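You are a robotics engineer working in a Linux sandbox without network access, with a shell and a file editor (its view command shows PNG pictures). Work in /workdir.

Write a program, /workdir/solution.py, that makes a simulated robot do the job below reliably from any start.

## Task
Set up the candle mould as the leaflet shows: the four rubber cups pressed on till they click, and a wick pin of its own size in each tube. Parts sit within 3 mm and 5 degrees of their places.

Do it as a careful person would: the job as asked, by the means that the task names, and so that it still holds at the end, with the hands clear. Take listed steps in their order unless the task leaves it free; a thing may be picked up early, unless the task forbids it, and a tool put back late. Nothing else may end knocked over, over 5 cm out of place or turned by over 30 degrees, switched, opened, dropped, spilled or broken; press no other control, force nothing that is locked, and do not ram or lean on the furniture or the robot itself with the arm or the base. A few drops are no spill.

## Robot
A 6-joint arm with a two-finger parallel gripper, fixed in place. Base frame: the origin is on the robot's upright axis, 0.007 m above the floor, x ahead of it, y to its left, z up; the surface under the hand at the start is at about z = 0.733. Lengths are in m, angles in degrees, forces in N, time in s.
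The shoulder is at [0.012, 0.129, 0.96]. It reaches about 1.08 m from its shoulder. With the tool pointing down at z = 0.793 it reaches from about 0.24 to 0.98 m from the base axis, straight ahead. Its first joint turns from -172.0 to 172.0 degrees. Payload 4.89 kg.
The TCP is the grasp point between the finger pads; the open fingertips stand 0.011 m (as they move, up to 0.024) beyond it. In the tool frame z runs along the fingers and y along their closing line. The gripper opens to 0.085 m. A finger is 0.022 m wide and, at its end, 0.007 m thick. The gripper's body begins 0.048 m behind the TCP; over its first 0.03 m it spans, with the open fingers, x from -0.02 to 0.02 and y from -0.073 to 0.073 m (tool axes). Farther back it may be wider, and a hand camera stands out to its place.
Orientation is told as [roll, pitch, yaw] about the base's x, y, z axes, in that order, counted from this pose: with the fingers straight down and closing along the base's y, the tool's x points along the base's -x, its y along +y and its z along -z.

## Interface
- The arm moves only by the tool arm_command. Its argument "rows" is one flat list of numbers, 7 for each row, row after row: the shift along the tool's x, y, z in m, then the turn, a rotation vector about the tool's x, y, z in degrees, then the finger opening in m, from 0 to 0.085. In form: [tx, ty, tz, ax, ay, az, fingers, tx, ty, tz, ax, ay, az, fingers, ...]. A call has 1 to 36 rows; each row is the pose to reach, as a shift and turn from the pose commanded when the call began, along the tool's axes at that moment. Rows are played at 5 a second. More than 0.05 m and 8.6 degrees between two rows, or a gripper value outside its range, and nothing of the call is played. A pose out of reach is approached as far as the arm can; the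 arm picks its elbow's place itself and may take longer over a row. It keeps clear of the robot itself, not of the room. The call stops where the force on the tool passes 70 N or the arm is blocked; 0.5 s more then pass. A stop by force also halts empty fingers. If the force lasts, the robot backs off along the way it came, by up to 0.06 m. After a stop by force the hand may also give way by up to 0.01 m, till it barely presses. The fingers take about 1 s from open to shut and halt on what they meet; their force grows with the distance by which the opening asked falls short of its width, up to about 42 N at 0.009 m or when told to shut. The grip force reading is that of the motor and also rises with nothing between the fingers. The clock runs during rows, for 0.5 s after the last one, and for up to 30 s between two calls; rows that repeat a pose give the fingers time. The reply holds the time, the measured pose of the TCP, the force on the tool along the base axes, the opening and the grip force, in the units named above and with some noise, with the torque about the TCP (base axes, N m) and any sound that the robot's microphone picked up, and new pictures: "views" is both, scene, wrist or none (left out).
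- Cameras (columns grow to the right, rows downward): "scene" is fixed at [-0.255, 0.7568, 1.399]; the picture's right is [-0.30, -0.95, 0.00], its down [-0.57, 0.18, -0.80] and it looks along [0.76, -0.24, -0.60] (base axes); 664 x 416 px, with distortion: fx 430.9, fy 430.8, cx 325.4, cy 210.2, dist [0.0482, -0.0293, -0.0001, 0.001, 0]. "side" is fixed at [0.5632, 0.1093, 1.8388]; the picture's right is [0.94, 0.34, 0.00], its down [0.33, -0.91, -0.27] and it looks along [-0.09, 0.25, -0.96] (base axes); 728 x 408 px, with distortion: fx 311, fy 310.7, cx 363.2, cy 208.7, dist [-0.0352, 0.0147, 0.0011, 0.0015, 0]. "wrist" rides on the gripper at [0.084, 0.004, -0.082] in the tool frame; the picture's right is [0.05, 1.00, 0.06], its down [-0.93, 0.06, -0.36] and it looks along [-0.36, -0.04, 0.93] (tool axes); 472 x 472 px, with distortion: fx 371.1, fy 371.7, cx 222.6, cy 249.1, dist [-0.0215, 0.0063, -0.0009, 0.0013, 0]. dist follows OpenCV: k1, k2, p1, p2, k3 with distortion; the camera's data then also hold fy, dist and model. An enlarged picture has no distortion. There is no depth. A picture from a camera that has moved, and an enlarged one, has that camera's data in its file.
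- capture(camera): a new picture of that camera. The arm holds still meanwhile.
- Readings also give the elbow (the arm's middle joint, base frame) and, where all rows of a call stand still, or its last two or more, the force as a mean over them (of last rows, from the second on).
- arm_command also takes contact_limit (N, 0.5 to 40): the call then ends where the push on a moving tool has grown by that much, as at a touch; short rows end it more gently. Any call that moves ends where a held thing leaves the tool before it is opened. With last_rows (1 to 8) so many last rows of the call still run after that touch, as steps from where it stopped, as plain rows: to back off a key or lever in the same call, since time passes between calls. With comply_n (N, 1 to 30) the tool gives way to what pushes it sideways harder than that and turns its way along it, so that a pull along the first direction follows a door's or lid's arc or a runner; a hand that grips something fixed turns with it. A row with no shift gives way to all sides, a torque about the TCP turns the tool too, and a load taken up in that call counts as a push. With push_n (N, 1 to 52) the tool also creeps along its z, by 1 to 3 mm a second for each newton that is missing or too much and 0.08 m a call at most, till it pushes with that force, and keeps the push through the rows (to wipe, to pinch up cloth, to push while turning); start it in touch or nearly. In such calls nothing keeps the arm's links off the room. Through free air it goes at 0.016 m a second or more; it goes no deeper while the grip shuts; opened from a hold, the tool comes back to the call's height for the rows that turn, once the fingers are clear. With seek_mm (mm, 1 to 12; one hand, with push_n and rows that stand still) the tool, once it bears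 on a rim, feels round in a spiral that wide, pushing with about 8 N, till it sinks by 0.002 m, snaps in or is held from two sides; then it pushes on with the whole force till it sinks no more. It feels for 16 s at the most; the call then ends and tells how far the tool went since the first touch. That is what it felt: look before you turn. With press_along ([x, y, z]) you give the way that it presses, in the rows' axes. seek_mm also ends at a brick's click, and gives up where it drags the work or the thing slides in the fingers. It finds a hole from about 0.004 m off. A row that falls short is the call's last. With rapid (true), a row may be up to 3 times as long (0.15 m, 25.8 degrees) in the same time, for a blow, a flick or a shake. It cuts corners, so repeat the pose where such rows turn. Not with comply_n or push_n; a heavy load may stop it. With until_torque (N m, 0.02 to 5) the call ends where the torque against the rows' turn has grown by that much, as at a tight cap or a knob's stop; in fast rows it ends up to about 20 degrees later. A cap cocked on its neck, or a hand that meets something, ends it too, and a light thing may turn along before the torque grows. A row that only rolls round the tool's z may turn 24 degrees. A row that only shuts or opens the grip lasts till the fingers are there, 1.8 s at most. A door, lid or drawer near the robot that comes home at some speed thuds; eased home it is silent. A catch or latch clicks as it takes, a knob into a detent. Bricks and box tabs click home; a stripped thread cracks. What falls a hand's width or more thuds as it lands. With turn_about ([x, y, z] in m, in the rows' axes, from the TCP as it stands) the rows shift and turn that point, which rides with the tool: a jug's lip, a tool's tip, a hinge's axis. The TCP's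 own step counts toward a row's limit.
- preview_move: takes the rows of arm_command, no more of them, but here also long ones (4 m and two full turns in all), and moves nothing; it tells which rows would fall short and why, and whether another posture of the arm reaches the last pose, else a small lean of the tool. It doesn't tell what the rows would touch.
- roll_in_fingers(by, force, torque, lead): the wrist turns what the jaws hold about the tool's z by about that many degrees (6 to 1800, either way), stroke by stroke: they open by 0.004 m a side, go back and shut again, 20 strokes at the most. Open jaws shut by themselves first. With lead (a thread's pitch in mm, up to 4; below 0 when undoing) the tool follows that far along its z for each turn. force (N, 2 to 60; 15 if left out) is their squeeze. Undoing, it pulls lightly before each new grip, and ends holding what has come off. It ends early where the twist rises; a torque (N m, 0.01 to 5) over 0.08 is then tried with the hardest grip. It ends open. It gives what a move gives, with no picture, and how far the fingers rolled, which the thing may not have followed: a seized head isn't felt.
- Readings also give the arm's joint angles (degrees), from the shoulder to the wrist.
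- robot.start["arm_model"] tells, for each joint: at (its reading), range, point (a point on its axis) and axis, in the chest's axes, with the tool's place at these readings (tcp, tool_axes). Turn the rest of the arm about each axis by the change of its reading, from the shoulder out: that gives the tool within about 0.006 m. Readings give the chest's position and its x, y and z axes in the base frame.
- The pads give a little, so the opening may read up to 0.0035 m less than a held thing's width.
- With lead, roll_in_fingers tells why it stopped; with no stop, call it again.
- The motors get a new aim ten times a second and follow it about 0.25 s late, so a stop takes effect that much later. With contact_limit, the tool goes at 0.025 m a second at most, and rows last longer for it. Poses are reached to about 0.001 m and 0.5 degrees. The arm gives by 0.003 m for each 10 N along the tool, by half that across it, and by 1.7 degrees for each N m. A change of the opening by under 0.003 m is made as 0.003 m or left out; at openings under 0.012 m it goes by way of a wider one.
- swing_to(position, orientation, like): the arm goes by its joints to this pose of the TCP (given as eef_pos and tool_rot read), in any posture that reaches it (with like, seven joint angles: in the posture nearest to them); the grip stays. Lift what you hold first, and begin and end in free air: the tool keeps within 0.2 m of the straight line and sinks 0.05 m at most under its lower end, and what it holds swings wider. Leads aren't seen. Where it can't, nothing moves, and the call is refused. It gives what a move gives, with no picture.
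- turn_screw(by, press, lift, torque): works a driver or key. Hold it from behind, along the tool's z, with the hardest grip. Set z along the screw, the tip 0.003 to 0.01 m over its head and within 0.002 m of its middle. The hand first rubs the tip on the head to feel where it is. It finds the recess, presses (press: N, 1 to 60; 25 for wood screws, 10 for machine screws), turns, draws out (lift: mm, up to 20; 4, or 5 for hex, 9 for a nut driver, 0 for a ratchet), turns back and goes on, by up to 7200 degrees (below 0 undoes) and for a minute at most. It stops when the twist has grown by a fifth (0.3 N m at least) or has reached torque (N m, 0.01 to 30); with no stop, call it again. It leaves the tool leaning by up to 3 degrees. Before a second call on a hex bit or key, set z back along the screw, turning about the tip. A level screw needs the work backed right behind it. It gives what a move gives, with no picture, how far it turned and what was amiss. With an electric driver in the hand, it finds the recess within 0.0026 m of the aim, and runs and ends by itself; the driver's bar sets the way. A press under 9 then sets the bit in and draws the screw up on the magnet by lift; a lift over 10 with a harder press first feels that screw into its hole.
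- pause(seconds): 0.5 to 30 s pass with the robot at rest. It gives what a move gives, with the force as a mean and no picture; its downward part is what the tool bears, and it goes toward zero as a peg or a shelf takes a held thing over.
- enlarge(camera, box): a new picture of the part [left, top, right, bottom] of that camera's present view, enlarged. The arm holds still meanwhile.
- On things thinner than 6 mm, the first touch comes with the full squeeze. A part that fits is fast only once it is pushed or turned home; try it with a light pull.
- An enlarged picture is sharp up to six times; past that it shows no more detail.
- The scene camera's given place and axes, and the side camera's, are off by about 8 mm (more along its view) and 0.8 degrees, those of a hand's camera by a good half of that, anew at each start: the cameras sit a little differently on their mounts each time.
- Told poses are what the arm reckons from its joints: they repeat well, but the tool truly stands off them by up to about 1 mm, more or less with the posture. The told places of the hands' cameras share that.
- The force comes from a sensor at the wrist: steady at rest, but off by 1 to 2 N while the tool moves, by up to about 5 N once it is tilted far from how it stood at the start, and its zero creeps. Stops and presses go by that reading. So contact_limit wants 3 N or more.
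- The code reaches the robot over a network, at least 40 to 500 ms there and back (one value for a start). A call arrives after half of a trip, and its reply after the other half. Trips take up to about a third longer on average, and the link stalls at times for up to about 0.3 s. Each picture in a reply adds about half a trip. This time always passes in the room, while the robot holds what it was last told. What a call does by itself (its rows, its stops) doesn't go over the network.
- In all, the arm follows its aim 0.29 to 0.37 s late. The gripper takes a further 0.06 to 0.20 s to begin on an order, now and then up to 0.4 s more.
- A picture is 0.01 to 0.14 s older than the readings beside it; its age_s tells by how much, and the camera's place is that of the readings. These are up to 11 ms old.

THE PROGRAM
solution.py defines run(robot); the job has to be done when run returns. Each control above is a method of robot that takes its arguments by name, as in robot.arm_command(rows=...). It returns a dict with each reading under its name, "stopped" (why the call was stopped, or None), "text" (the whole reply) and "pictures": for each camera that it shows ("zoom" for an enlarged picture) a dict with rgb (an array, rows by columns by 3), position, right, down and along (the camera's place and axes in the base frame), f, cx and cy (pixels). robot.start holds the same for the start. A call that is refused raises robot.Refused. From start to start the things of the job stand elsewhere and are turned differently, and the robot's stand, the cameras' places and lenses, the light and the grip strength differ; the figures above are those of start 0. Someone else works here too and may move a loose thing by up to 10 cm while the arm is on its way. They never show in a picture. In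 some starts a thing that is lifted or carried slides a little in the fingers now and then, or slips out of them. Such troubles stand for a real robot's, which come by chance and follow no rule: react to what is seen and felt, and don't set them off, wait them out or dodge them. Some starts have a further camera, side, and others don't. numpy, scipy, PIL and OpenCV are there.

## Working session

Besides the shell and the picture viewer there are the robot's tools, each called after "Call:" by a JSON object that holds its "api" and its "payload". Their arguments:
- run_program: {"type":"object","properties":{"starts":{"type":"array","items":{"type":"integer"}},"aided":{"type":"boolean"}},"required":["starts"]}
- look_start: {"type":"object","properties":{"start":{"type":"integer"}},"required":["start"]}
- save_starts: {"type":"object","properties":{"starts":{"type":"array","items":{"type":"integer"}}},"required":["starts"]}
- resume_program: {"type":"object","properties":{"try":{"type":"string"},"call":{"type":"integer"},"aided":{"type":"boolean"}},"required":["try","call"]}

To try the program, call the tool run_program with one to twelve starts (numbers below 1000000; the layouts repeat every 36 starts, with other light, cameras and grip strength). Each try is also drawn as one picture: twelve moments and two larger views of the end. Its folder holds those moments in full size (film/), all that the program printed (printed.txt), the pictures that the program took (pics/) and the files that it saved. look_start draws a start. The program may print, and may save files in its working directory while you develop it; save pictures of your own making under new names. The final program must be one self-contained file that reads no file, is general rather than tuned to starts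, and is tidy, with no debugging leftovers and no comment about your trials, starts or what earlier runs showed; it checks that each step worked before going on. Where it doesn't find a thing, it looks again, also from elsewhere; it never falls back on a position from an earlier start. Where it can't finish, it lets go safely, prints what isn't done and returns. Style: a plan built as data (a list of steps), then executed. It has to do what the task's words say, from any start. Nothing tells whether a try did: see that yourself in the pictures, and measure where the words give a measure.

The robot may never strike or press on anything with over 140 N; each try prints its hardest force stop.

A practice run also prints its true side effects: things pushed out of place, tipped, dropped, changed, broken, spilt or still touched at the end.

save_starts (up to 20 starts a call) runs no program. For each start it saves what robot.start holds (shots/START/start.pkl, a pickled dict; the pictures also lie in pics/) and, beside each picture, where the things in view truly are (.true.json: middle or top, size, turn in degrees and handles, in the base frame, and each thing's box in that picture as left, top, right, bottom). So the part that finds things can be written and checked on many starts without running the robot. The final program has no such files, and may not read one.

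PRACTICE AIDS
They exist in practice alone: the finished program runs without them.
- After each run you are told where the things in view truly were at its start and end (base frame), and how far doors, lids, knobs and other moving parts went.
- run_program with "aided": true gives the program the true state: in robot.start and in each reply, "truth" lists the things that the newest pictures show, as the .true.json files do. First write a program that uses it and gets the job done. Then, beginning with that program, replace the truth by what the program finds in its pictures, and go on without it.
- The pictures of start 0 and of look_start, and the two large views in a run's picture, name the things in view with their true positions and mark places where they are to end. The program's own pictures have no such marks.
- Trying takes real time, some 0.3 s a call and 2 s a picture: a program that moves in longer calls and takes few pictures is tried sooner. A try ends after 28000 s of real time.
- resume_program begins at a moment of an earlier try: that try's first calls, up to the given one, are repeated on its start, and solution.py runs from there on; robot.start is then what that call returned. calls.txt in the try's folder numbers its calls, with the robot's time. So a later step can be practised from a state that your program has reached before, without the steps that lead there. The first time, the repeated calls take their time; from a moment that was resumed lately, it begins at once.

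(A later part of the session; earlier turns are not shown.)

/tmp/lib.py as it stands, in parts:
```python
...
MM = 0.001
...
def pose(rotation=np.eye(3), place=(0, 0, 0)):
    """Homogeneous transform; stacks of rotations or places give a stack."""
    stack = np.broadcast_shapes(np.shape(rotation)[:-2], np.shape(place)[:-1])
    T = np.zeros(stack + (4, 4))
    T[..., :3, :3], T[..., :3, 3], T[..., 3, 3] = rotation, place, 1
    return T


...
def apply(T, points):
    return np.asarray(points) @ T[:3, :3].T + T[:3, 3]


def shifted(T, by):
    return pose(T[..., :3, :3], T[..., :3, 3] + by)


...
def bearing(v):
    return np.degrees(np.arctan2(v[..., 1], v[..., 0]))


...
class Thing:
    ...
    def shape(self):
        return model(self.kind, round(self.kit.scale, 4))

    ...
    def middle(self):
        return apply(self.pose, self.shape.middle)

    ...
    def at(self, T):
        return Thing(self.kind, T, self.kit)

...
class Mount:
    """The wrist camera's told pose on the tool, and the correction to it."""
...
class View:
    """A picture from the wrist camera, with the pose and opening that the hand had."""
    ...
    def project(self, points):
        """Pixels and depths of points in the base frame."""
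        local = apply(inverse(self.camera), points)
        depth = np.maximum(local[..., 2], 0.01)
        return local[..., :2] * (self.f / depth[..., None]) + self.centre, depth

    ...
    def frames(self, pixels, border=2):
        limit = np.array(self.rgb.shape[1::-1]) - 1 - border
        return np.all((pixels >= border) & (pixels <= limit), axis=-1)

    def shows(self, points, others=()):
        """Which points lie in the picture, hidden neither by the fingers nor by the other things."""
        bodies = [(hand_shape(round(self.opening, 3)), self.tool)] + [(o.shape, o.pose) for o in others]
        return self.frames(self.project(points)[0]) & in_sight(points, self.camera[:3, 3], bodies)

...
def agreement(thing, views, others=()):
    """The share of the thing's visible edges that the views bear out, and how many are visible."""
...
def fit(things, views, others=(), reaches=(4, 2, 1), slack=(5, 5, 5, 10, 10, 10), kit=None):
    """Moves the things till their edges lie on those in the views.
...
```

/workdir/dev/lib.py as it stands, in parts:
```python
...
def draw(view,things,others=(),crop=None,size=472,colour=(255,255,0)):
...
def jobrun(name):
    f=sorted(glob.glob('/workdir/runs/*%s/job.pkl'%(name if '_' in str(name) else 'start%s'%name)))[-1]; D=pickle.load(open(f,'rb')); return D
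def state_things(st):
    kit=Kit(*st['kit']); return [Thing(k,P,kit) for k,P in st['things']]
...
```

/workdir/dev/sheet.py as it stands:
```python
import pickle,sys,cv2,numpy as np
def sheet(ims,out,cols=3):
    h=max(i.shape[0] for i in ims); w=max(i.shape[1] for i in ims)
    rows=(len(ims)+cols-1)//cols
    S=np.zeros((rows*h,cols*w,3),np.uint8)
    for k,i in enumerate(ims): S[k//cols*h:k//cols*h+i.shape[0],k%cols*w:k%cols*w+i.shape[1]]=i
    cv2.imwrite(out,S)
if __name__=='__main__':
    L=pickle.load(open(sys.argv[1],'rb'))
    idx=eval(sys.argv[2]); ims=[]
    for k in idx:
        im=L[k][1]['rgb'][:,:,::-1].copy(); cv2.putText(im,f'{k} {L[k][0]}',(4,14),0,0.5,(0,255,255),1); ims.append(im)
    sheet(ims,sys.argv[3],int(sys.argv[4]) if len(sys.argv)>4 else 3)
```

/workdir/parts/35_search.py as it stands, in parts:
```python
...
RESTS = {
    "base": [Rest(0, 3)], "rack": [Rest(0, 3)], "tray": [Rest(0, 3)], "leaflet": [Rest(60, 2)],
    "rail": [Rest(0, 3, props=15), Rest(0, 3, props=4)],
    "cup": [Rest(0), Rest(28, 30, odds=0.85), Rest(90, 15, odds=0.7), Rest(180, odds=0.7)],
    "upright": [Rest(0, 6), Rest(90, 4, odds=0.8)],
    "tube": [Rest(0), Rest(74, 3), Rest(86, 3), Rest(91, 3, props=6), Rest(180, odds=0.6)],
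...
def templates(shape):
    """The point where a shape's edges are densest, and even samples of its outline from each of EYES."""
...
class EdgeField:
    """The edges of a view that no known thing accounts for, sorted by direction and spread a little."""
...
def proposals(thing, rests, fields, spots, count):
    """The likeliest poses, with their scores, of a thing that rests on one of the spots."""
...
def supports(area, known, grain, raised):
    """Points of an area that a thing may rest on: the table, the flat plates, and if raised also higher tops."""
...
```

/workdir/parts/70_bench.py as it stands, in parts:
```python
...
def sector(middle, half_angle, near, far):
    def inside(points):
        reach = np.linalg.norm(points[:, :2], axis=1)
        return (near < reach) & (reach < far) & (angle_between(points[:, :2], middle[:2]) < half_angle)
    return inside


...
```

```bash
cd /workdir && cat parts/20_kit.py dev/lib.py dev/debug.py; ls runs | tail -20; ls runs/031_start94 runs/031_start94/pics | head -30
```

```text
# ---------------------------------------------------------------- the kit and the hand

STUDS = (-81, -29, 29, 81)
SOCKETS = (-122, 122)
RACK_HOLES = (-104, -35.6, 32.6, 101)
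BORE = {"slim": 10.3, "stout": 15.3}
ROUND = ("cup", "tube", "pin")
OPEN = 0.085


def draw_socket(shape, x, inner, outer, zs):
    for side in (-1, 1):
        shape.box((x + side * inner[0], x + side * outer[0]), (-outer[1], outer[1]), zs)
        shape.box((x - outer[0], x + outer[0]), (side * inner[1], side * outer[1]), zs)
    for (a, b), z, weight in ((inner, zs[1], 1), (outer, zs[1], 1), (outer, zs[0], 0.3)):
        shape.rectangle((x - a, x + a), (-b, b), z, weight)


def draw_base(shape):
    shape.box((-139.4, 139.4), (-44.6, 44.6), (0, 11.7), top=0.3, foot=0.1)
    for x in SOCKETS:
        draw_socket(shape, x, (7.6, 25.55), (11.7, 29.5), (11.7, 32))
    shape.step = 1.2
    for x in STUDS:
        shape.lathe([(3.6, 11.7, 0.3), (3.6, 16.9, 1), (3, 18.65, 1)], at=(x, 0))


def draw_cup(shape, state=None):
    shape.lathe([(11, 0, 1), (11, 16, 1)])
    shape.ring(8.4, 16)
    shape.ring(4.6, 0)
    if state == "squeezed":
        shape.flatten(0.75)


def draw_upright(shape):
    shape.box((-24.8, 24.8), (-6.8, 6.8), (0, 90), sides=1, foot=1)
    shape.box((-11.9, 11.9), (-6.9, 6.9), (90, 108), top=0.3, sides=1)
    shape.box((-10, 10), (-6.9, 6.9), (108, 110), top=1)
    for side in (-1, 1):
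        shape.rectangle((side * 11.9, side * 24.8), (-6.8, 6.8), 90)


def draw_rail(shape):
    shape.box((-140, 140), (-26, 26), (0, 12), top=1, sides=1, foot=1)
    shape.step = 2.5
    for x in SOCKETS:
        shape.rectangle((x - 7.6, x + 7.6), (-12.6, 12.6), 12)
    for x, size in zip(STUDS, ("slim", "stout", "stout", "slim")):
        shape.ring(BORE[size] + 1.5, 12, at=(x, 0))


def draw_tube(shape, size):
    body, collar, neck = BORE[size] + np.array([0.7, 4.7, 1.5])
    shape.lathe([(3, 0, 1), (body, 28, 0), (body, 92, 0.3), (collar, 92, 1), (collar, 95, 1),
                 (neck, 95, 0.3), (neck, 112, 1)])
    shape.ring(BORE[size], 112)


def draw_pin(shape, size):
    lead, plug, disc = BORE[size] + np.array([-3, -1, 1.7])
    shape.lathe([(1.5, 0, 0.1), (1.5, 33, 0), (lead, 33, 1), (plug, 36, 0), (plug, 40, 0.3), (disc, 40, 1),
                 (disc, 43, 1), (6, 43, 0.3), (6, 59, 0.5), (4, 61, 1)])


def draw_rack(shape):
    shape.box((-142, 142), (-80, 80), (0, 8), top=1, foot=0.3)
    shape.box((-132, 132), (26, 76), (8, 48.5), top=1, sides=1, foot=0.3)
    shape.box((-132, 132), (-59.5, -29.5), (8, 42), top=1, sides=1, foot=0.3)
    for x, radius in zip(RACK_HOLES, (12, 12, 17, 17)):
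        shape.ring(radius, 48.5, at=(x, 51))
        shape.ring(2.4, 42, 0.5, at=(x, -44.5))


def draw_tray(shape):
    shape.box((-139, 139), (-110, 110), (0, 8))
    corners = (-139, 50), (-139, -110), (139, -110), (139, 50)
    for (a, b), (z, weight) in product(zip(corners, corners[1:]), ((8, 1), (0, 0.3))):
        shape.line((*a, z), (*b, z), weight)
    for x in (-70, 70):
        draw_socket(shape, x, (26, 8), (30, 12), (8, 24))
        shape.box((x, x * 9 / 7), (50, 105), (8, 16))


def draw_leaflet(shape):
    shape.box((-210, 210), (-13, 297), (0, 2))
    shape.line((-210, 0, 2), (210, 0, 2))
    for x in (-210, 210):
        shape.line((x, 0, 2), (x, 130, 2), 2)


def draw_pads(shape):
    """The edges of the wide open finger pads that the wrist camera sees, in the tool frame."""
    for inner, outer in ((-42.7, -49.35), (42.7, 49.35)):
        for x, y in ((11, inner), (11, outer), (-11, inner)):
            shape.line((x, y, -24), (x, y, 3.4))
        shape.line((-6, inner, 11.4), (6, inner, 11.4))
        shape.line((-11, inner, -26.1), (11, inner, -26.1))
        shape.line((11, inner, -26.1), (11, outer, -26.1))
        shape.box((-11, 11), (inner, outer), (-26.1, 11.4))


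DRAWINGS = {"base": (draw_base, 4), "rail": (draw_rail, 4), "rack": (draw_rack, 4), "tray": (draw_tray, 4),
            "upright": (draw_upright, 2), "cup": (draw_cup, 1.5), "tube": (draw_tube, 2), "pin": (draw_pin, 1.5),
            "leaflet": (draw_leaflet, 6), "pads": (draw_pads, 1.5)}


@lru_cache(maxsize=64)
def model(kind, scale):
    """The shape of a kind of thing, such as "cup" or "slim pin", standing on its origin."""
    *size, family = kind.split()
    draw, step = DRAWINGS[family]
    shape = Shape(scale, step)
    draw(shape, *size)
    return shape


@dataclass
class Kit:
    """What all things share: their size against the drawings, the table's height and the look of grey."""
    scale: float
    level: float
    grey: np.ndarray = None


@dataclass(eq=False)
class Thing:
    kind: str
    pose: np.ndarray
    kit: Kit

    @property
    def family(self):
        return self.kind.split()[-1]

    @property
    def shape(self):
        return model(self.kind, 1 if self.kind in ("leaflet", "pads") else round(self.kit.scale, 4))

    @property
    def large(self):
        return self.shape.radius > 0.1

    @property
    def middle(self):
        return apply(self.pose, self.shape.middle)

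    @property
    def skin(self):
        return apply(self.pose, self.shape.skin)

    @property
    def axis(self):
        return self.pose[:3, 2]

    def at(self, T):
        return Thing(self.kind, T, self.kit)

    def distance(self, points):
        return self.shape.distance(apply(inverse(self.pose), points))

    def point(self, x, y, z):
        """Where a point of the drawing (mm) is in the base frame."""
        return apply(self.pose, np.multiply((x, y, z), self.shape.mm))


# A finger as boxes (mm): half the width, the thickness, and from where to where behind the tip.
FINGER = ((11, 7, 0, 38), (7.5, 13.7, 6, 40), (13, 22, 39, 46), (15, 30, 44, 62), (15, 38, 62, 78))
# Behind the fingers (mm, tool frame): the linkage, the barrel, the plug, the camera and its bracket.
BODY = (((-19, 19), (-70, 70), (-105, -55)), ((-39, 39), (-39, 39), (-190, -103)), ((-54, -29), (-17, 17), (-126, -84)),
        ((62, 105), (-22, 22), (-123, -80)), ((38, 64), (-8, 8), (-126, -106)))


def tip_reach(opening):
    """How far the fingertips stand beyond the TCP; they swing forward as they shut."""
    return np.sqrt(0.0575 ** 2 - (opening / 2 - 0.0055) ** 2) - 0.033


@lru_cache(maxsize=None)
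def hand_shape(opening):
    shape, half, tip = Shape(), opening / 2 / MM, tip_reach(opening) / MM
    for side in (-1, 1):
        for width, thickness, start, end in FINGER:
            shape.box((-width, width), (side * half, side * (half + thickness)), (tip - end, tip - start))
    shape.box((-19, 19), (-half, half), (-56, -50))
    return shape


@lru_cache(maxsize=None)
def hand_body():
    """Points on the gripper's body and on its camera, in the tool frame."""
    shape = Shape(scale=3)
    for box in BODY:
        shape.box(*np.divide(box, 3))
    return shape.skin


import os
os.environ['OPENBLAS_NUM_THREADS']='1'
import pickle,sys,json,time,glob
sys.path.insert(0,'/workdir/dev')
from sheet import sheet
for _f in sorted(glob.glob('/workdir/parts/*.py')): exec(compile(open(_f).read(),_f,'exec'))
cv2.setNumThreads(1)
np.set_printoptions(suppress=True,linewidth=170,legacy='1.25')
def toolpose(r): return pose(Rotation.from_euler('xyz',r['tool_rot'],degrees=True).as_matrix()@np.diag([-1.,1,-1]),r['eef_pos'])
def load(path):
    D=pickle.load(open(path,'rb')); st=D['start']; w=st['pictures']['wrist']
    m=Mount(inverse(toolpose(st))@camera_pose(w),pose())
    if 'views' in D:
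        V=[]
        for n,d in D['views']:
            v=View.__new__(View); v.__dict__.update(d,mount=m,_tones={}); V.append((n,v))
        return st,m,V
    V=[];L=D['log'];i=0
    while i<len(L):
        n=4 if L[i][0] in('survey','cal','tray','rack') else 2 if L[i][0]=='fing' else 1
        V.append((L[i][0],View([l[1] for l in L[i:i+n]],m,L[i][3]['grip_width']))); i+=n
    return st,m,V
def draw(view,things,others=(),crop=None,size=472,colour=(255,255,0)):
    im=view.rgb[:,:,::-1].copy(); lo=np.zeros(2); k=size/max(im.shape[:2])
    if crop is not None:
        uv=view.project(crop.skin)[0]; c=(uv.min(0)+uv.max(0))/2; h=(uv.max(0)-uv.min(0)).max()*0.7; lo=c-h; k=size/(2*h)
    im=cv2.warpAffine(im,np.column_stack([np.eye(2)*k,-lo*k]),(size,size),flags=cv2.INTER_CUBIC)
    for t in things:
        e=t.shape.outline(apply(inverse(t.pose),view.camera[:3,3])); P=apply(t.pose,e[:,:3])
        if t.kind!='pads': P=P[view.shows(P,[o for o in others if o is not t])]
        for u in (view.project(P)[0]-lo)*k: cv2.circle(im,tuple(int(round(x*16)) for x in u),8,colour,-1,cv2.LINE_AA,4)
    return im
NAMES={'candle mould base':'base','oak upright':'upright','holed rail':'rail','slim pewter tube':'slim tube','stout pewter tube':'stout tube','slim wick pin':'slim pin','stout wick pin':'stout pin','rubber cup':'cup'}
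SURVEYS=sorted(glob.glob('/workdir/runs/00[46]_*/log.pkl')+glob.glob('/workdir/runs/01[345]_*/log.pkl'))
def scene(s):
    f=[f for f in SURVEYS if f.split('/')[3].split('start')[1]==str(s)][-1]; st,m,V=load(f)
    m.fix,sc,lv,grey,T=pickle.load(open(f.replace('log.pkl','things.pkl'),'rb')); kit=Kit(sc,lv,grey)
    return st,V,[Thing(k,P,kit) for k,P in T]
def jobrun(name):
    f=sorted(glob.glob('/workdir/runs/*%s/job.pkl'%(name if '_' in str(name) else 'start%s'%name)))[-1]; D=pickle.load(open(f,'rb')); return D
def state_things(st):
    kit=Kit(*st['kit']); return [Thing(k,P,kit) for k,P in st['things']]
def shot(D,n,after=True):
    d=D['shots'][n]; st=(D['shots'][n+1]['state'] if after and n+1<len(D['shots']) else d['state']) or D['states'][-1][1]
    v=View.__new__(View); v.__dict__.update(d,rgb=cv2.imdecode(d['jpg'],1),mount=Mount(st['told'],st['fix']),_tones={}); T=state_things(st)
    s0=d['state']
    if s0 and s0['held'] is not None: T[s0['held']].pose=v.tool@(st if st['held']==s0['held'] else s0)['in_hand']
    elif st['held'] is not None and s0: T[st['held']].pose=s0['things'][st['held']][1]
    return v,T
def fakejob(D,st):
    class R: start=D['start']; Refused=KeyError
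    job=Job(R); b=job.bench; job.arm.mount.fix=st['fix']; b.kit=Kit(*st['kit']); b.things=[Thing(k,P,b.kit) for k,P in st['things']]
    b.mould=[b.things[i] for i in st['mould']]; b.missing=b.new(*st['missing']); b.tabletop=st['tabletop']; job.fitted={Seat(*s):b.things[i] for s,i in st['fitted'].items()}
    return job
def mv(m): return '%.1f/h%d/%.0f>%.0f/o%.0f/to%.0f'%(m.cost,HOLDS[m.thing.kind].index(m.hold),angle_between((m.thing.pose@m.grip)[:3,2],-Z),angle_between((m.goal@m.grip)[:3,2],-Z),(m.opening-m.width)/MM,angle_between(m.goal[:3,2],Z)) if m.thing else 'NONE'


# ---- dev logging
import sys,pickle,time,os,traceback
_LOG=open('out.txt','w',buffering=1); _S={}; _VIEWS=[]
np.set_printoptions(suppress=True,linewidth=200,legacy='1.25')
def say(*a): print('%4.0f'%_S['job'].arm.reading['time_s'] if 'job' in _S else '',*a,file=_LOG)
def _r(v,k=1000,n=1): return '['+' '.join('%g'%(x+0) for x in (np.asarray(v)*k).round(n))+']'
def _d(A,B,c,R=np.eye(3)): return '%s%s'%(_r((apply(B,c)-apply(A,c))@R),_r(rotation_vector(B[:3,:3]@A[:3,:3].T)@R,1))
def _t(t): return '%s%s/%.0f'%(t.kind,_r(t.middle,1,3),angle_between(t.axis,Z))
def wrap(cls,name):
    def deco(f):
        old=getattr(cls,name) if cls else globals()[name]
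        def new(*a,**k): return f(old,*a,**k)
        setattr(cls,name,new) if cls else globals().__setitem__(name,new)
    return deco
def _state():
    j=_S['job']; b=j.bench
    if not b.kit: return None
    ix=lambda t:b.things.index(t) if t in b.things else None
    return dict(fix=j.arm.mount.fix,told=j.arm.mount.told,kit=(b.kit.scale,b.kit.level,b.kit.grey),things=[(t.kind,t.pose.copy()) for t in b.things],mould=[ix(t) for t in b.mould],missing=[t.kind for t in b.missing],held=ix(b.held),in_hand=b.in_hand,
      fitted={tuple(s):ix(t) for s,t in j.fitted.items()},tabletop=b.tabletop,calls=_S['calls'],asked=j.arm.asked)
@wrap(Job,'__init__')
def _(old,self,robot): old(self,robot); _S['job']=self
@wrap(Arm,'_view')
def _(old,self,boxes):
    v=old(self,boxes); v.n=len(_VIEWS)
    _VIEWS.append(dict(jpg=cv2.imencode('.jpg',v.rgb,[1,95,cv2.IMWRITE_JPEG_SAMPLING_FACTOR,cv2.IMWRITE_JPEG_SAMPLING_FACTOR_444])[1],f=v.f,centre=v.centre,told=v.told,opening=v.opening,n=v.n,state=_state(),truth=_S.get('truth'),by=[f.name for f in traceback.extract_stack() if f.name not in('new','_')][-3:-1])); return v
@wrap(None,'borne_out')
def _(old,thing,views,others):
    r=old(thing,views,others); s,n=agreement(thing,views,others); _S.setdefault('bo',[]).append('v%s:%.2f/%.0f%s'%(views[-1].n,s,n,'' if r else '!')); return r
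@wrap(None,'in_doubt')
def _(old,thing,views,others):
    r=old(thing,views,others)
    _S.setdefault('bo',[]).append('v%d:%.2f/%.0f'%(views[-1].n,*agreement(thing,views,others)))
    if r: say('  DOUBT',_t(thing),'v%d:%.2f/%.0f'%(views[-1].n,*agreement(thing,views,others)))
    return r
@wrap(None,'belied')
def _(old,thing,views,others):
    r=old(thing,views,others)
    if r: say('  GONE',_t(thing),'%.2f/%.0f'%agreement(thing,views,others))
    return r
def _bo(): return ' '.join(_S.pop('bo',[]))
_N={'oak upright':'upright','holed rail':'rail','slim pewter tube':'slim tube','stout pewter tube':'stout tube','slim wick pin':'slim pin','stout wick pin':'stout pin','rubber cup':'cup','candle mould base':'base'}
def _tr(t):
    c=[o for o in _S.get('truth') or () if _N[o['name']]==t.kind]
    if not c: return ''
    o=min(c,key=lambda o:np.linalg.norm(t.middle-o['centre'])); return 'true%s/%.0f'%(_r(o['centre']-t.middle,n=0),o['tilt']-angle_between(t.axis,Z))
@wrap(None,'search')
def _(old,wanted,*a,**k):
    t0=time.process_time(); n=len(wanted); r=old(wanted,*a,**k); say('search %d/%d %.0fs v%d-%d'%(len(r),n,time.process_time()-t0,a[0][0].n,a[0][-1].n),*['%s:%.2f'%(_t(t),m) for t,m in r.items() if m<SURE or n<4]); return r
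@wrap(Bench,'inspect')
def _(old,self,t):
    P=t.pose.copy(); r=old(self,t); say('inspect',_t(t),_r(t.middle-apply(P,t.shape.middle)),' '.join(_bo().split()[-2:]),_tr(t)); return r
@wrap(Bench,'follow_mould')
def _(old,self,views,reach,about):
    b=self.mould[0]; P=b.pose.copy(); r=old(self,views,reach,about); sh,w=np.transpose([agreement(t,views,self.things) for t in self.mould])
    say('  mould',_d(P,b.pose,apply(inverse(P),about),P[:3,:3]).split('][')[0]+']','v%d:%.2f/%.0f'%(views[-1].n,np.average(sh,weights=w),w.sum()),'' if r else '!'); return r
@wrap(Job,'take')
def _(old,self,m,views):
    t=m.thing; say('take cost %.1f hold %d tilt %.0f>%.0f open +%.0f'%(m.cost,HOLDS[t.kind].index(m.hold),angle_between((t.pose@m.grip)[:3,2],-Z),angle_between((m.goal@m.grip)[:3,2],-Z),(m.opening-m.width)/MM),'call',_S['calls']); return old(self,m,views)
@wrap(Job,'nudge')
def _(old,self,t): say('NUDGE',_t(t),'call',_S['calls']); return old(self,t)
@wrap(Job,'see_held')
def _(old,self,view):
    b=self.bench; P=b.in_hand.copy(); r=old(self,view); say('  held',_r((apply(b.in_hand@inverse(P),Z*.016)-Z*.016)[::2]),'%.1f'%rotation_vector(b.in_hand[:3,:3]@P[:3,:3].T)[1],'w%.1f/%.0fN'%((self.arm.opening-self.move.width)/MM,self.arm.reading['gripper_force']),_bo(),_tr(b.held)); return r
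@wrap(Job,'in_place')
def _(old,self,part,seat):
    r=old(self,part,seat)
    if self.off_seat(part,seat)>.03: return r
    say('  in_place' if r else '  NOT in place',*seat,_d(nearest_spin(part,self.seat_pose(seat)),part.pose,part.shape.middle,self.bench.mould[0].pose[:3,:3]),_bo(),_tr(part)); return r
@wrap(Arm,'lower')
def _(old,self,goal,*a,**k):
    r=old(self,goal,*a,**k); say('  lower short %.1f'%((self.tool[2,3]-goal[2,3])/MM),'' if r else 'touch'); return r
@wrap(Arm,'press')
def _(old,self,*a,**k):
    p=self.tool[:3,3]; old(self,*a,**k); say('  press',a,_r(self.tool[:3,3]-p),self.reading['force'],str(self.reading['stopped']).split(': ')[-1].split(';')[0][:70])
@wrap(Bench,'travel')
def _(old,self,goal):
    r=old(self,goal)
    if not r and not self.arm.reading['stopped']: say('  STOP short',_d(goal,self.arm.tool,0*Z),self.arm.reading['joint angles'],self.arm.reading['text'][:200].split('time_s')[0])
    return r
@wrap(Setback,'__init__')
def _(old,self,*a): old(self,*a); say('SETBACK',*a,_bo(),'call',_S['calls'])
class _Robot:
    def __init__(self,robot): self._r=robot; self.start=robot.start; self.Refused=robot.Refused; _S['calls']=0
    def __getattr__(self,name):
        def call(**k):
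            _S['calls']+=1; r=getattr(self._r,name)(**k)
            if r.get('pictures'): _S['truth']=r.get('truth')
            if name=='arm_command' and 'push_n' not in k and 'contact_limit' not in k and any(k['rows'][-7:-1]):
                _S['fmax']=max(_S.get('fmax',0),np.linalg.norm(r['force']))
                if np.linalg.norm(r['force'])>7: say('  FORCE',r['force'],r['tool_rot'],'call',_S['calls'])
            if r.get('heard'): say('  heard',r['heard'])
            if r.get('stopped') and 'push_n' not in k and not('contact_limit' in k and 'left' not in r['stopped']): say('  STOP',r['stopped'].split(';')[0][11:90])
            return r
        return call
_run=run; _STATES=[]
def _step(step):
    def action(job,*a):
        say('==',step.title,'call',_S['calls']); _STATES.append((step.title,_state())); step.action(job,*a)
    return step._replace(action=action)
def restore(job,st):
    b=job.bench; job.arm.mount.fix=st['fix']; job.arm.mount.told=st['told']; job.arm.asked=st['asked']; b.kit=Kit(*st['kit']); b.things=[Thing(k,P,b.kit) for k,P in st['things']]
    b.mould=[b.things[i] for i in st['mould']]; b.missing=b.new(*st['missing']); b.tabletop=st['tabletop']; job.fitted={Seat(*s):b.things[i] for s,i in st['fitted'].items()}
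def run(robot):
    global PLAN
    R=_Robot(robot)
    if 'RESUME' in globals():
        start,st=RESUME; now=robot.start; R.start=start
        def again(job): job.arm.reading=now if 'eef_pos' in now else R.pause(seconds=.5); restore(job,st)
        PLAN=[Step('restore',again)]+PLAN
    PLAN=[_step(s) for s in PLAN]
    try: _run(R)
    except BaseException: say(traceback.format_exc()); raise
    finally:
        import resource; say('END fmax %.1f cpu %.0f mem %.0f'%(_S.get('fmax',0),time.process_time(),resource.getrusage(0).ru_maxrss/1e3)); _STATES.append(('end',_state()))
        pickle.dump(dict(shots=_VIEWS,states=_STATES,start=R.start),open('job.pkl','wb'))
025_start77
025_start78
026_start76
027_start79
027_start80
027_start81
027_start82
028_start83
028_start84
028_start85
028_start86
029_start85
030_start87
030_start88
030_start89
030_start90
031_start91
031_start92
031_start93
031_start94
runs/031_start94:
calls.txt
film
film.png
job.pkl
out.txt
pics
printed.txt
solution.py

runs/031_start94/pics:
```

```bash
cd /workdir && cat parts/80_job.py; cat dev/dg.sh dev/resume.py
```

```text
# ---------------------------------------------------------------- the job

class Seat(NamedTuple):
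    """Where a part belongs: its kind and its place (mm) along the base."""
    kind: str
    x: float

    @property
    def family(self):
        return self.kind.split()[-1]


class Manner(NamedTuple):
    """How a family of parts is handled.

    height (mm) and yaw: its pose on the base. entry: from how far above it is fitted. squeeze: how much
    less than its width the fingers are asked for. rests: the tilts at which it may be put down, best first.
    """
    height: float
    yaw: float
    entry: float
    squeeze: float
    rests: tuple


MANNERS = {
    "cup": Manner(12, 0, 0.026, 0.008, (0, 90, 180)),
    "upright": Manner(11.7, 90, 0.034, 0.009, (0, 90)),
    "rail": Manner(101.7, 0, 0.032, 0.009, (0,)),
    "stout tube": Manner(21.7, 0, 0.102, 0.005, (86.4,)),
    "slim tube": Manner(21.7, 0, 0.102, 0.005, (86.4,)),
    "stout pin": Manner(93.7, 0, 0.05, 0.005, (68.8, 124)),
    "slim pin": Manner(93.7, 0, 0.05, 0.005, (75.3, 110)),
}
# What a family goes onto or into, the height (mm) at which that guides it, and how far below that it ends.
GUIDES = {"rail": ("upright", 105, 15.5), "tube": ("rail", 12, 91.5), "pin": ("tube", 112, 40)}
ATTEMPTS, LIKE_SETBACKS = 24, 4
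REGRASP_COST = 4
# How a part may have turned, and slid across and down (mm), between the pads; the least first.
SLIDES = np.array([pose(turn(Y, angle), np.multiply((x, 0, z), MM)) for angle in (0, -7, 7, -14, 14, -22, 22)
                   for x, z in ((0, 0), (0, 6), (0, 12), (0, 18), (0, 24), (-6, 0), (6, 0), (0, -6))])


class Job:
    """The steps that the plan is made of."""

    def __init__(self, robot):
        self.arm = Arm(robot)
        self.bench = Bench(self.arm)
        self.troubles = Setback, robot.Refused
        self.fitted, self.pressed, self.failed_picks = {}, None, []
        self.move = self.taken_from = None

    # Planning

    def seat_pose(self, seat):
        """The pose of a part in its seat, by the base alone."""
        base, manner = self.bench.mould[0], MANNERS[seat.kind]
        return pose(base.pose[:3, :3] @ turn(Z, manner.yaw), base.point(seat.x, 0, manner.height))

    def guides(self, seat):
        """The fitted parts that a part goes onto or into."""
        family = GUIDES[seat.family][0] if seat.family in GUIDES else None
        return [part for other, part in self.fitted.items()
                if other.family == family and (family != "tube" or other.x == seat.x)]

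    def aim(self, seat):
        """The pose that a part is to get, by the parts that guide it."""
        T, guides = self.seat_pose(seat), self.guides(seat)
        if guides:
            _, mouth, depth = GUIDES[seat.family]
            mouths = [guide.point(seat.x * guide.large, 0, mouth) for guide in guides]
            T[:3, 3] = np.mean(mouths, axis=0) - Z * depth * guides[0].shape.mm
            if seat.family == "rail":
                T[:3, :3] = frame(Z, mouths[1] - mouths[0])
        return T

    def off_seat(self, part, seat):
        return np.linalg.norm(part.middle[:2] - self.aim(seat)[:2, 3])

    def loose(self, kind):
        return [thing for thing in self.bench.others(*self.bench.mould) if thing.kind == kind]

    def plan_fitting(self, part, seat, others):
        """A way to take a part straight to its seat."""
        return plan_move(part, [self.aim(seat)], MANNERS[part.kind].entry, others, self.arm.kinematics,
                         self.failed_picks, fitting=True)

    def plan_aside(self, part, seat, others, spots, rests):
        """A way to put a part down on one of the spots, with the cost of getting it from there to its seat."""
        best, good_enough = Move(np.inf), 2 * REGRASP_COST
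        for (rank, tilt), spot in product(enumerate(rests), spots):
            goals = resting_poses(part, spot, tilt)
            while goals and best.cost > good_enough + 1.5 * rank * REGRASP_COST:
                move = plan_move(part, goals, APPROACH, others, self.arm.kinematics, self.failed_picks, fitting=False)
                if move.cost + (rank + 1) * REGRASP_COST + 2 >= best.cost:
                    break
                laid = part.at(move.goal)
                onward = self.plan_fitting(laid, seat, others).cost
                if onward == np.inf:
                    onward = self.plan_aside(laid, seat, others, [spot], rests[:rank]).cost
                best = min(best, move._replace(cost=move.cost + REGRASP_COST + onward), key=lambda move: move.cost)
                good_enough += best.cost < np.inf
                goals.pop(np.argmin([np.linalg.norm(nearest_spin(laid, goal) - laid.pose) for goal in goals]))
        return best

    def plan_detour(self, part, seat, obstacles=()):
        """A way to put a part down in the open, where it can be taken better."""
        return self.plan_aside(part, seat, [*self.bench.others(part), *obstacles], self.bench.free_spots(part, 4),
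                               MANNERS[part.kind].rests)

    # Handling

    def take(self, move, views):
        """Takes a part after a last look from above it, lifts it, and sees that it has come along."""
        arm, bench, part = self.arm, self.bench, move.thing
        arm.asked = move.opening
        self.failed_picks.append(part.pose @ move.grip)
        bench.go(shifted(part.pose @ move.grip, Z * APPROACH))
        close = arm.look_at(part.skin)
        settle(part, [*views, close], bench.things, 2)
        pick = part.pose @ move.grip
        if in_doubt(part, [close], bench.things):
            raise Setback(f"the {part.kind} is no longer where it was")
        arm.lower(pick, APPROACH)
        if arm.tool[2, 3] > pick[2, 3] + 1.5 * MM:
            raise Setback(f"the fingers met something beside the {part.kind}")
        arm.set_fingers(move.width - MANNERS[part.kind].squeeze, wait=1)
        bench.held, bench.in_hand, self.move, self.taken_from = part, inverse(move.grip), move, part.pose
        bench.in_hand[:3, 3] += apply(inverse(arm.tool), pick[:3, 3]) * (1, 0, 1)
        arm.rise(APPROACH, 0.01)
        if not self.see_held(arm.look_at(self.held_part().skin)):
            if arm.gripping:
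                arm.lower(pick, arm.tool[2, 3] - pick[2, 3])
            self.release()
            part.pose = pick @ inverse(move.grip)
            raise Setback(f"the {part.kind} didn't come with the hand")
        self.failed_picks = []

    def held_part(self):
        self.bench.held.pose = self.arm.tool @ self.bench.in_hand
        return self.bench.held

    def see_held(self, view):
        """Finds how the held part sits between the pads. Tells whether it is there."""
        part, tool = self.held_part(), self.arm.tool
        if not self.arm.gripping:
            return False
        downhill = np.degrees(np.arctan2(-tool[2, 0], -tool[2, 2]))
        others, pads = self.bench.others(part), tool @ pose(turn(Y, downhill), Z * 0.016)
        guess, along_pads = part.at(part.pose), np.cross(tool[:3, 1], part.axis)
        if part.kind == "cup" and np.linalg.norm(along_pads) > 0.5:
            guess = Thing("squeezed cup", pose(frame(part.axis, along_pads), part.pose[:3, 3]), part.kit)
        slid, slack = pads @ SLIDES @ inverse(pads) @ guess.pose, np.array([0.2, 0.1, 0.2, 0.06, 0.6, 0.06])
        fit([guess], [view], others, (2, 1.5, 1), slack, pads)
        best_fit(guess, slid, [view], others, (5, 2.5, 1.5, 1), 3 * slack, pads)
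        if in_doubt(guess, [view], others):
            return False
        part.pose = nearest_spin(part, guess.pose)
        self.bench.in_hand = inverse(tool) @ part.pose
        return True

    def carry(self, goal):
        """Brings the held part to a pose in free air."""
        for _ in range(3):
            if self.bench.travel(goal @ inverse(self.bench.in_hand)):
                return
            if not self.see_held(self.arm.look_at(self.held_part().skin)):
                break
        raise Setback(f"the {self.bench.held.kind} didn't get to its place")

    def release(self):
        """Opens the fingers a little and draws them straight up."""
        self.held_part()
        self.arm.set_fingers(self.move.width + self.move.hold.release * MM)
        self.bench.held = None
        self.arm.rise(APPROACH, 0.015)

    def lay_down(self, goal):
        self.carry(shifted(goal, Z * APPROACH))
        if not self.see_held(self.arm.look_at(self.held_part().skin)):
            raise Setback(f"the {self.bench.held.kind} has slipped")
        self.arm.lower(shifted(goal, -Z * MM) @ inverse(self.bench.in_hand), APPROACH)
        self.release()

    def nudge(self, part):
        """Pushes a part a little way with the fingertips, so that it can be taken."""
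        arm, stroke = self.arm, plan_nudge(part, self.bench.others(part), self.arm.kinematics)
        self.failed_picks = []
        if not stroke:
            raise Setback(f"the {part.kind} can't be taken where it lies")
        start, end = stroke
        arm.asked = SHUT
        self.bench.go(shifted(start, Z * APPROACH))
        if arm.lower(start, APPROACH):
            arm.play([*straight(start, end, 0.005), end], contact_limit=3)
            arm.play([*straight(arm.tool, start, 0.015), start])
        arm.rise(APPROACH, 0.015)

    def insert(self, seat, goal):
        """Brings the held part over its seat, lines it up by eye and lowers it by feel."""
        arm, bench, entry = self.arm, self.bench, MANNERS[seat.kind].entry
        peek = -0.08 * goal[:3, 1] * np.sign(goal[:3, 1] @ goal[:3, 3]) * (seat.kind == "rail")
        for _ in range(3):
            self.carry(shifted(goal, Z * entry + peek))
            part, view = self.held_part(), arm.look_wide(sharp=True)
            if not self.see_held(view):
                raise Setback(f"the {part.kind} has slipped")
            if not bench.follow_mould([view], 5, goal[:3, 3]):
                self.let_go()
                bench.find_mould()
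                raise Setback("the mould was moved")
            if seat.family == "pin" and in_doubt(self.guides(seat)[0], [view], bench.things):
                self.fit_anew(Seat(seat.kind.replace("pin", "tube"), seat.x))
                raise Setback("a tube was out of its seat")
            goal = nearest_spin(part, self.aim(seat))
            seated = goal @ inverse(bench.in_hand)
            if self.slide_home(seated, entry, 9 * MM if seat.kind == "cup" else 2.5 * MM):
                return
            arm.rise(seated[2, 3] + entry - arm.tool[2, 3], 0.01)
        raise Setback(f"the {seat.kind} didn't go in")

    def slide_home(self, seated, height, tolerance):
        arm = self.arm
        for _ in range(3):
            arm.lower(shifted(seated, -Z * 2 * MM), height + 2 * MM)
            stuck = arm.tool[2, 3] - seated[2, 3]
            if stuck < tolerance:
                return True
            arm.press(8, seek_mm=3)
            seated[:2, 3], height = arm.tool[:2, 3], arm.tool[2, 3] - seated[2, 3]
            if height < tolerance or height > stuck - 3 * MM:
                return height < tolerance
        return False

    def press_home(self, cup):
        """Presses a cup that stands on its stud with the fingertips, harder and harder till it clicks."""
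        arm, R = self.arm, (self.move.goal @ self.move.grip)[:3, :3]
        arm.asked = 0.012
        tips = R @ (-np.clip(R[2, 0] * 0.12, -0.01, 0.01), 0, tip_reach(arm.asked))
        touch = pose(R, cup.point(0, 0, 13) - tips)
        self.bench.go(shifted(touch, Z * 0.025))
        if arm.lower(touch, 0.025) and arm.force[2] < 2:
            raise Setback("the fingers missed the cup")
        for force in (14, 26, 38, 46, 52):
            arm.press(force, seconds=1.6)
            if arm.clicked:
                break
        self.pressed = cup
        arm.rise(APPROACH, 0.01)

    def in_place(self, part, seat):
        """Whether a part, as last seen, is in its seat."""
        wanted = part.at(nearest_spin(part, self.aim(seat)))
        shift = part.middle - wanted.middle
        if part.kind == "cup":
            return np.linalg.norm(shift) < 3 * MM and (self.arm.clicked or shift[2] < 0.8 * MM)
        angle = np.linalg.norm(rotation_vector(wanted.pose[:3, :3].T @ part.pose[:3, :3]))
        return np.linalg.norm(shift) < 2.7 * MM and angle < 4

    def let_go(self):
        """Frees the hand without dropping anything."""
        arm, bench = self.arm, self.bench
        if not bench.held:
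            return
        part = self.held_part()
        arm.set_fingers(self.move.width - 0.009)
        if not arm.gripping:
            bench.held = None
            bench.lose(part)
            return
        spot = bench.free_spots(part, 1)[0]
        lying = part.at(pose(turn(Z, bearing(spot) - bearing(self.taken_from[:3, 3]))) @ self.taken_from)
        goal = shifted(lying.pose, spot - (*lying.middle[:2], lying.skin[:, 2].min()))
        goal = (self.taken_from if part.large else goal) @ inverse(bench.in_hand)
        bench.go(shifted(goal, Z * APPROACH))
        arm.lower(goal, APPROACH)
        self.release()

    # Attempts

    def persist(self, attempt, *arguments):
        """Repeats an attempt till it tells that the work is done."""
        setbacks = Counter()
        for _ in range(ATTEMPTS):
            try:
                self.let_go()
                if attempt(*arguments):
                    return
            except self.troubles as setback:
                setbacks[str(setback)] += 1
                if setbacks[str(setback)] > LIKE_SETBACKS:
                    raise DeadEnd(setback) from setback
        raise DeadEnd("it took too many attempts")

    def try_to_fit(self, seat):
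        """Looks at a part for the seat and does the next thing that it needs. Tells whether it sits there."""
        bench = self.bench
        if not self.loose(seat.kind):
            bench.look_everywhere()
            if not self.loose(seat.kind):
                raise Setback(f"no {seat.kind} was found")
        part = min(self.loose(seat.kind), key=lambda part: -1 if self.off_seat(part, seat) < 0.03
                   else self.plan_fitting(part, seat, bench.others(part)).cost)
        views = bench.inspect(part)
        if not views:
            bench.lose(part)
            return False
        if part.kind == "cup" and part is not self.pressed and self.off_seat(part, seat) < 2 * MM:
            self.press_home(part)
            part.pose = self.aim(seat)
            return False
        if self.in_place(part, seat):
            part.pose = nearest_spin(part.at(self.seat_pose(seat)), part.pose)
            self.fitted[seat] = part
            bench.mould.append(part)
            return True
        self.pressed, self.arm.clicked = None, False
        direct = self.plan_fitting(part, seat, bench.others(part))
        aside = self.plan_detour(part, seat) if direct.cost > 1.5 * REGRASP_COST else direct
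        if not (aside.thing or direct.thing) or len(self.failed_picks) > 2:
            self.nudge(part)
        elif aside.cost < direct.cost:
            self.take(aside, views)
            self.lay_down(aside.goal)
        else:
            self.take(direct, views)
            self.insert(seat, direct.goal)
            self.release()
            part.pose = nearest_spin(part, self.aim(seat))
        return False

    def hinders(self, part, seat):
        """Whether a part lies on or against the base, or so near that the frame would keep the hand from it."""
        base = self.bench.mould[0]
        gap = base.shape.distance(apply(inverse(base.pose), part.skin) * (1, 1, 0)).min()
        if not 0.004 < gap < 0.08:
            return gap < 0.08
        ahead = [Thing(later.kind, self.seat_pose(later), part.kit) for later in FRAME]
        if self.plan_fitting(part, seat, self.bench.others(part) + ahead).cost < 1.5 * REGRASP_COST:
            return False
        return self.plan_detour(part, seat, ahead).cost > self.plan_detour(part, seat).cost + 3

    def try_to_clear(self):
        """Moves one part away that is in the way of the frame. Tells whether there was none left to move."""
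        bench = self.bench
        seats = {seat.kind: seat for seat in FILLING}
        for part in [part for kind in seats for part in self.loose(kind)]:
            if self.hinders(part, seats[part.kind]):
                views = bench.inspect(part)
                if not views:
                    bench.lose(part)
                    return False
                move = self.plan_detour(part, seats[part.kind])
                if move.thing:
                    self.take(move, views)
                    self.lay_down(move.goal)
                    return False
        return True

    def fit_anew(self, seat):
        self.bench.mould.remove(self.fitted.pop(seat))
        self.fit_part(seat)

    def try_to_check(self):
        """Looks over the finished mould, and closely at what seems amiss. A pin that is amiss is fitted anew."""
        bench, views = self.bench, self.bench.find_mould()
        for seat in FRAME + FILLING:
            part = self.fitted[seat]
            settle(part, views, bench.things, 2)
            if in_doubt(part, views, bench.things) or not self.in_place(part, seat):
                if seat.family == "pin":
                    self.fit_anew(seat)
                elif not (bench.inspect(part) and self.in_place(part, seat)):
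                    raise Setback(f"a {seat.kind} doesn't show in its place")
        return True

    # The steps

    def survey(self):
        self.persist(self.bench.survey)

    def clear_base(self):
        self.persist(self.try_to_clear)

    def fit_part(self, seat):
        self.persist(self.try_to_fit, seat)

    def check_mould(self):
        self.persist(self.try_to_check)

    def give_up(self):
        """Puts down what the hand holds and draws it clear."""
        with suppress(DeadEnd):
            self.persist(lambda: True)
        with suppress(*self.troubles):
            self.arm.rise(0.08, 0.02)


# ---------------------------------------------------------------- the plan

class Step(NamedTuple):
    title: str
    action: Callable
    arguments: tuple = ()


SIZES = {-29: "stout", 29: "stout", -81: "slim", 81: "slim"}
FRAME = [*(Seat("upright", x) for x in SOCKETS), Seat("rail", 0)]
FILLING = [Seat(f"{size} {family}", x) for family in ("tube", "pin") for x, size in SIZES.items()]
SEATS = [*(Seat("cup", x) for x in STUDS), *FRAME, *FILLING]
PLAN = [
    Step("find the base and the parts", Job.survey),
    Step("move parts away that lie on or against the base", Job.clear_base),
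    *(Step(f"fit the {seat.kind} at {seat.x:+d} mm", Job.fit_part, (seat,)) for seat in SEATS),
    Step("check the finished mould", Job.check_mould),
]


def run(robot):
    """Carries out the plan, and tells what is left undone if a step fails for good."""
    job = Job(robot)
    for number, step in enumerate(PLAN):
        try:
            step.action(job, *step.arguments)
        except DeadEnd as trouble:
            job.give_up()
            print(f"Stopped, as {trouble}. Not done: {'; '.join(step.title for step in PLAN[number:])}.")
            return
    print("The candle mould is set up.")
# digest of a run
for d in /workdir/runs/$1*; do echo "## $(basename $d) $(tail -1 $d/printed.txt | cut -c1-150) takes $(grep -c ' take ' $d/out.txt) snaps $(grep -c 'heard snap' $d/out.txt) seeks $(grep -c 'press (8' $d/out.txt) $(tail -1 $d/out.txt)"
awk '/==/{s=$0; sub(/.*== /,"",s); sub(/fit the /,"",s); sub(/ mm call.*/,"",s)} /TESTDROP|FORCE|SETBACK|STOP|GONE|NUDGE|DOUBT|NOT in|thud|Error|^ *[0-9]+ search.*(cup|pin|tube|upright)|search 0|inspect.*!|mould.*!/{ if(s!=p) print "  -- " s; p=s; print substr($0,1,130)}' $d/out.txt | head -${2:-25}; done
# usage: resume.py run call [extra.py]  -> writes solution.py that goes on from the step that began at that call
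exec(open('dev/lib.py').read())
import base64,zlib
D=jobrun(sys.argv[1]); call=int(sys.argv[2]); title,st=[(t,s) for t,s in D['states'] if s and s['calls']==call and t!='restore'][-1]
start=dict(D['start']); start['pictures']={k:{**p,'rgb':p['rgb']*0} for k,p in start['pictures'].items()}
src=''.join(open(f).read() for f in sorted(glob.glob('parts/*.py')))+open('dev/debug.py').read()
src+='\nimport base64,zlib\nRESUME=pickle.loads(zlib.decompress(base64.b64decode(%r)))\n'%base64.b64encode(zlib.compress(pickle.dumps((start,st))))
src+='PLAN=PLAN[[s.title for s in PLAN].index(%r):]\n'%title
for f in sys.argv[3:]: src+=open(f).read() if f.endswith('.py') else f+'\n'
open('solution.py','w').write(src); print(title)
```

```bash
cd /workdir && head -20 runs/031_start94/out.txt | cut -c1-220; cat > dev/t20.py <<'E'
# rack / tray / rail look-alike check on stored surveys
exec(open('dev/lib.py').read())
for name in sys.argv[1:]:
    D=jobrun(name)
    st=[s for t,s in D['states'] if s][0]
    T=state_things(st)
    n_survey=[i for i,d in enumerate(D['shots']) if d['state'] is None or d['state']['calls']<=st['calls']]
    V=[]
    for i in n_survey[:14]:
        d=D['shots'][i]; v=View.__new__(View); v.__dict__.update(d,rgb=cv2.imdecode(d['jpg'],1),mount=Mount(st['told'],st['fix']),_tones={}); V.append(v)
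    big=[t for t in T if t.large]
    out=[]
    for t in big:
        if t.kind=='rack':
            close=V[10:12]
            oth=[o for o in big if o is not t]
            row=[]
            for k in (0,-1,1):
                g=t.at(shifted(t.pose,t.pose[:3,0]*k*68.3*t.shape.mm))
                fit([g],close,oth,(5,3,1.5,1),(3,3,.1,.001,.001,1))
                row.append('%d: %.2f/%.0f all %.2f/%.0f'%(k,*agreement(g,close,oth),*agreement(g,V[:10],oth)))
            out.append(' | '.join(row))
        elif t.kind in('tray','rail'):
            oth=[o for o in big if o is not t]
            out.append('%s %.2f/%.0f all %.2f'%(t.kind,*agreement(t,V[12:14],oth),agreement(t,V[:10],oth)[0]))
    print(name,*out,flush=True)
E
python dev/t20.py 031_start94 031_start93 031_start92 031_start91 030_start90 030_start89
```

```text
   0 == find the base and the parts call 0
  21 search 1/1 2s v0-6 leaflet[0.584 0.968 0.866]/60:1.64
  36 search 1/1 3s v0-9 rail[0.31 0.824 0.755]/1:1.94
  36 search 1/1 3s v0-9 rack[0.793 0.33 0.757]/1:0.61
  36 search 1/1 2s v0-9 tray[0.258 0.768 0.745]/0:0.99
  60 search 14/14 29s v0-13
  60 == move parts away that lie on or against the base call 70
  60 == fit the cup at -81 mm call 70
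  97 inspect cup[0.217 0.692 0.749]/0 [0.2 -0.1 -0.3] v14:0.90/81 v15:0.91/108 
  97 take cost 0.1 hold 0 tilt 0>0 open +14 call 74
 103   lower short -0.3 
 108   held [-0.1 -0.1] 0.1 w-4.8/11N v16:0.87/109 v17:0.77/82 
 116   held [0 -0.1] -0.0 w-4.8/11N v18:0.74/80 
 116   mould [0 -0.2 0] v18:0.63/155 
 119   lower short 7.6 touch
 133   mould [-0.6 -0.1 0] v20:0.71/206 
 133 inspect cup[0.502 0.416 0.755]/0 [0.4 -0.4 1.8] v19:0.91/81 v20:0.88/108 
 139   lower short 3.0 touch
 141   press (14,) [0.1 0.2 -0.2] [-2.4, -1.2, 12.7] None
 141   heard snap
031_start94 rail 0.80/784 all 0.76 0: 0.45/1165 all 0.45/2524 | -1: 0.67/1185 all 0.70/2855 | 1: 0.30/1165 all 0.31/2327 tray 0.54/654 all 0.62
031_start93 rail 0.76/900 all 0.73 0: 0.66/1182 all 0.65/3543 | -1: 0.44/1169 all 0.38/3904 | 1: 0.41/1191 all 0.42/3081 tray 0.62/677 all 0.61
031_start92 rail 0.83/826 all 0.82 0: 0.69/1149 all 0.71/3415 | -1: 0.44/1181 all 0.46/3572 | 1: 0.42/1154 all 0.45/3036 tray 0.46/655 all 0.54
031_start91 rail 0.81/827 all 0.81 0: 0.66/1301 all 0.71/3369 | -1: 0.46/1278 all 0.45/3473 | 1: 0.42/1280 all 0.43/2938 tray 0.58/677 all 0.61
030_start90 rail 0.78/888 all 0.78 0: 0.69/1165 all 0.69/2755 | -1: 0.43/1210 all 0.37/3163 | 1: 0.45/1106 all 0.42/2470 tray 0.65/673 all 0.58
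030_start89 rail 0.83/800 all 0.80 0: 0.69/1181 all 0.69/3209 | -1: 0.44/1211 all 0.39/3416 | 1: 0.42/1189 all 0.42/2750 tray 0.49/654 all 0.60
```

```bash
cd /workdir && cat > dev/t21.py <<'E'
exec(open('dev/lib.py').read())
name=sys.argv[1]
D=jobrun(name)
st=[s for t,s in D['states'] if s][0]
T=state_things(st)
V=[]
for i in range(14):
    d=D['shots'][i]; v=View.__new__(View); v.__dict__.update(d,rgb=cv2.imdecode(d['jpg'],1),mount=Mount(st['told'],st['fix']),_tones={}); V.append(v)
big=[t for t in T if t.large]; print([(t.kind,t.middle.round(3)) for t in big])
rack=[t for t in big if t.kind=='rack'][0]; known=big[:3]
g=rack.at(shifted(rack.pose,rack.pose[:3,0]*-68.3*rack.shape.mm)); print('true',g.middle,bearing(g.middle),bearing(big[0].middle))
area=sector(big[0].middle,45,.55,1.08); grain=2*MM
spots=supports(area,known,grain,False); few=spots[::len(spots)//300+1]
views=V[:10]
framed=[few[view.frames(view.project(few)[0])] for view in views]
fields=[EdgeField(view,known,grain,part.mean(0)) for view,part in zip(views,framed) if len(part)]
anchor,samples=templates(rack.shape); A=apply(g.pose,anchor); print('anchor',A,len(spots))
anchors=spots.copy(); anchors[:,2]=A[2]
seen=np.array([f.shows(anchors) for f in fields]); shares=seen/(seen.sum(0)+.3)
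promise=np.sum([f.promise(rack,anchors) for f in fields]*shares,axis=0)
i=np.linalg.norm(anchors-A,axis=1).argmin(); print('promise',promise[i],promise.max(),'rank',(promise>promise[i]).sum(), np.linalg.norm(anchors[i]-A))
for s,p in proposals(rack,RESTS['rack'],fields,spots,8): print(round(s,3),p.middle.round(3),round(bearing(p.pose[:3,0])))
sheet([draw(V[k],[g],size=500) for k in (0,1,2,10)],'v/x.png',2) if 0 else None
cv2.imwrite('v/x.png',np.hstack([draw(V[k],[g],size=480) for k in (1,2,10)]))
E
python dev/t21.py 031_start94
```

```text
[('base', array([0.523, 0.492, 0.749])), ('leaflet', array([0.584, 0.968, 0.866])), ('rail', array([0.31 , 0.824, 0.755])), ('rack', array([0.793, 0.33 , 0.757])), ('tray', array([0.259, 0.768, 0.745]))]
true [0.73866305 0.36820647 0.75714363] 26.49519500576547 43.24777079355768
anchor [0.74338931 0.37311941 0.75977273] 18851
promise 0.4866052288857717 0.9381843748546782 rank 3263 0.0027552006253410556
0.376 [0.795 0.327 0.757] -36
0.361 [0.771 0.411 0.757] -36
0.356 [0.739 0.367 0.757] 144
0.341 [0.801 0.387 0.757] -36
0.336 [0.687 0.405 0.757] -36
0.326 [0.709 0.325 0.757] 144
0.319 [0.763 0.349 0.757] 144
0.314 [0.747 0.376 0.757] -42
```

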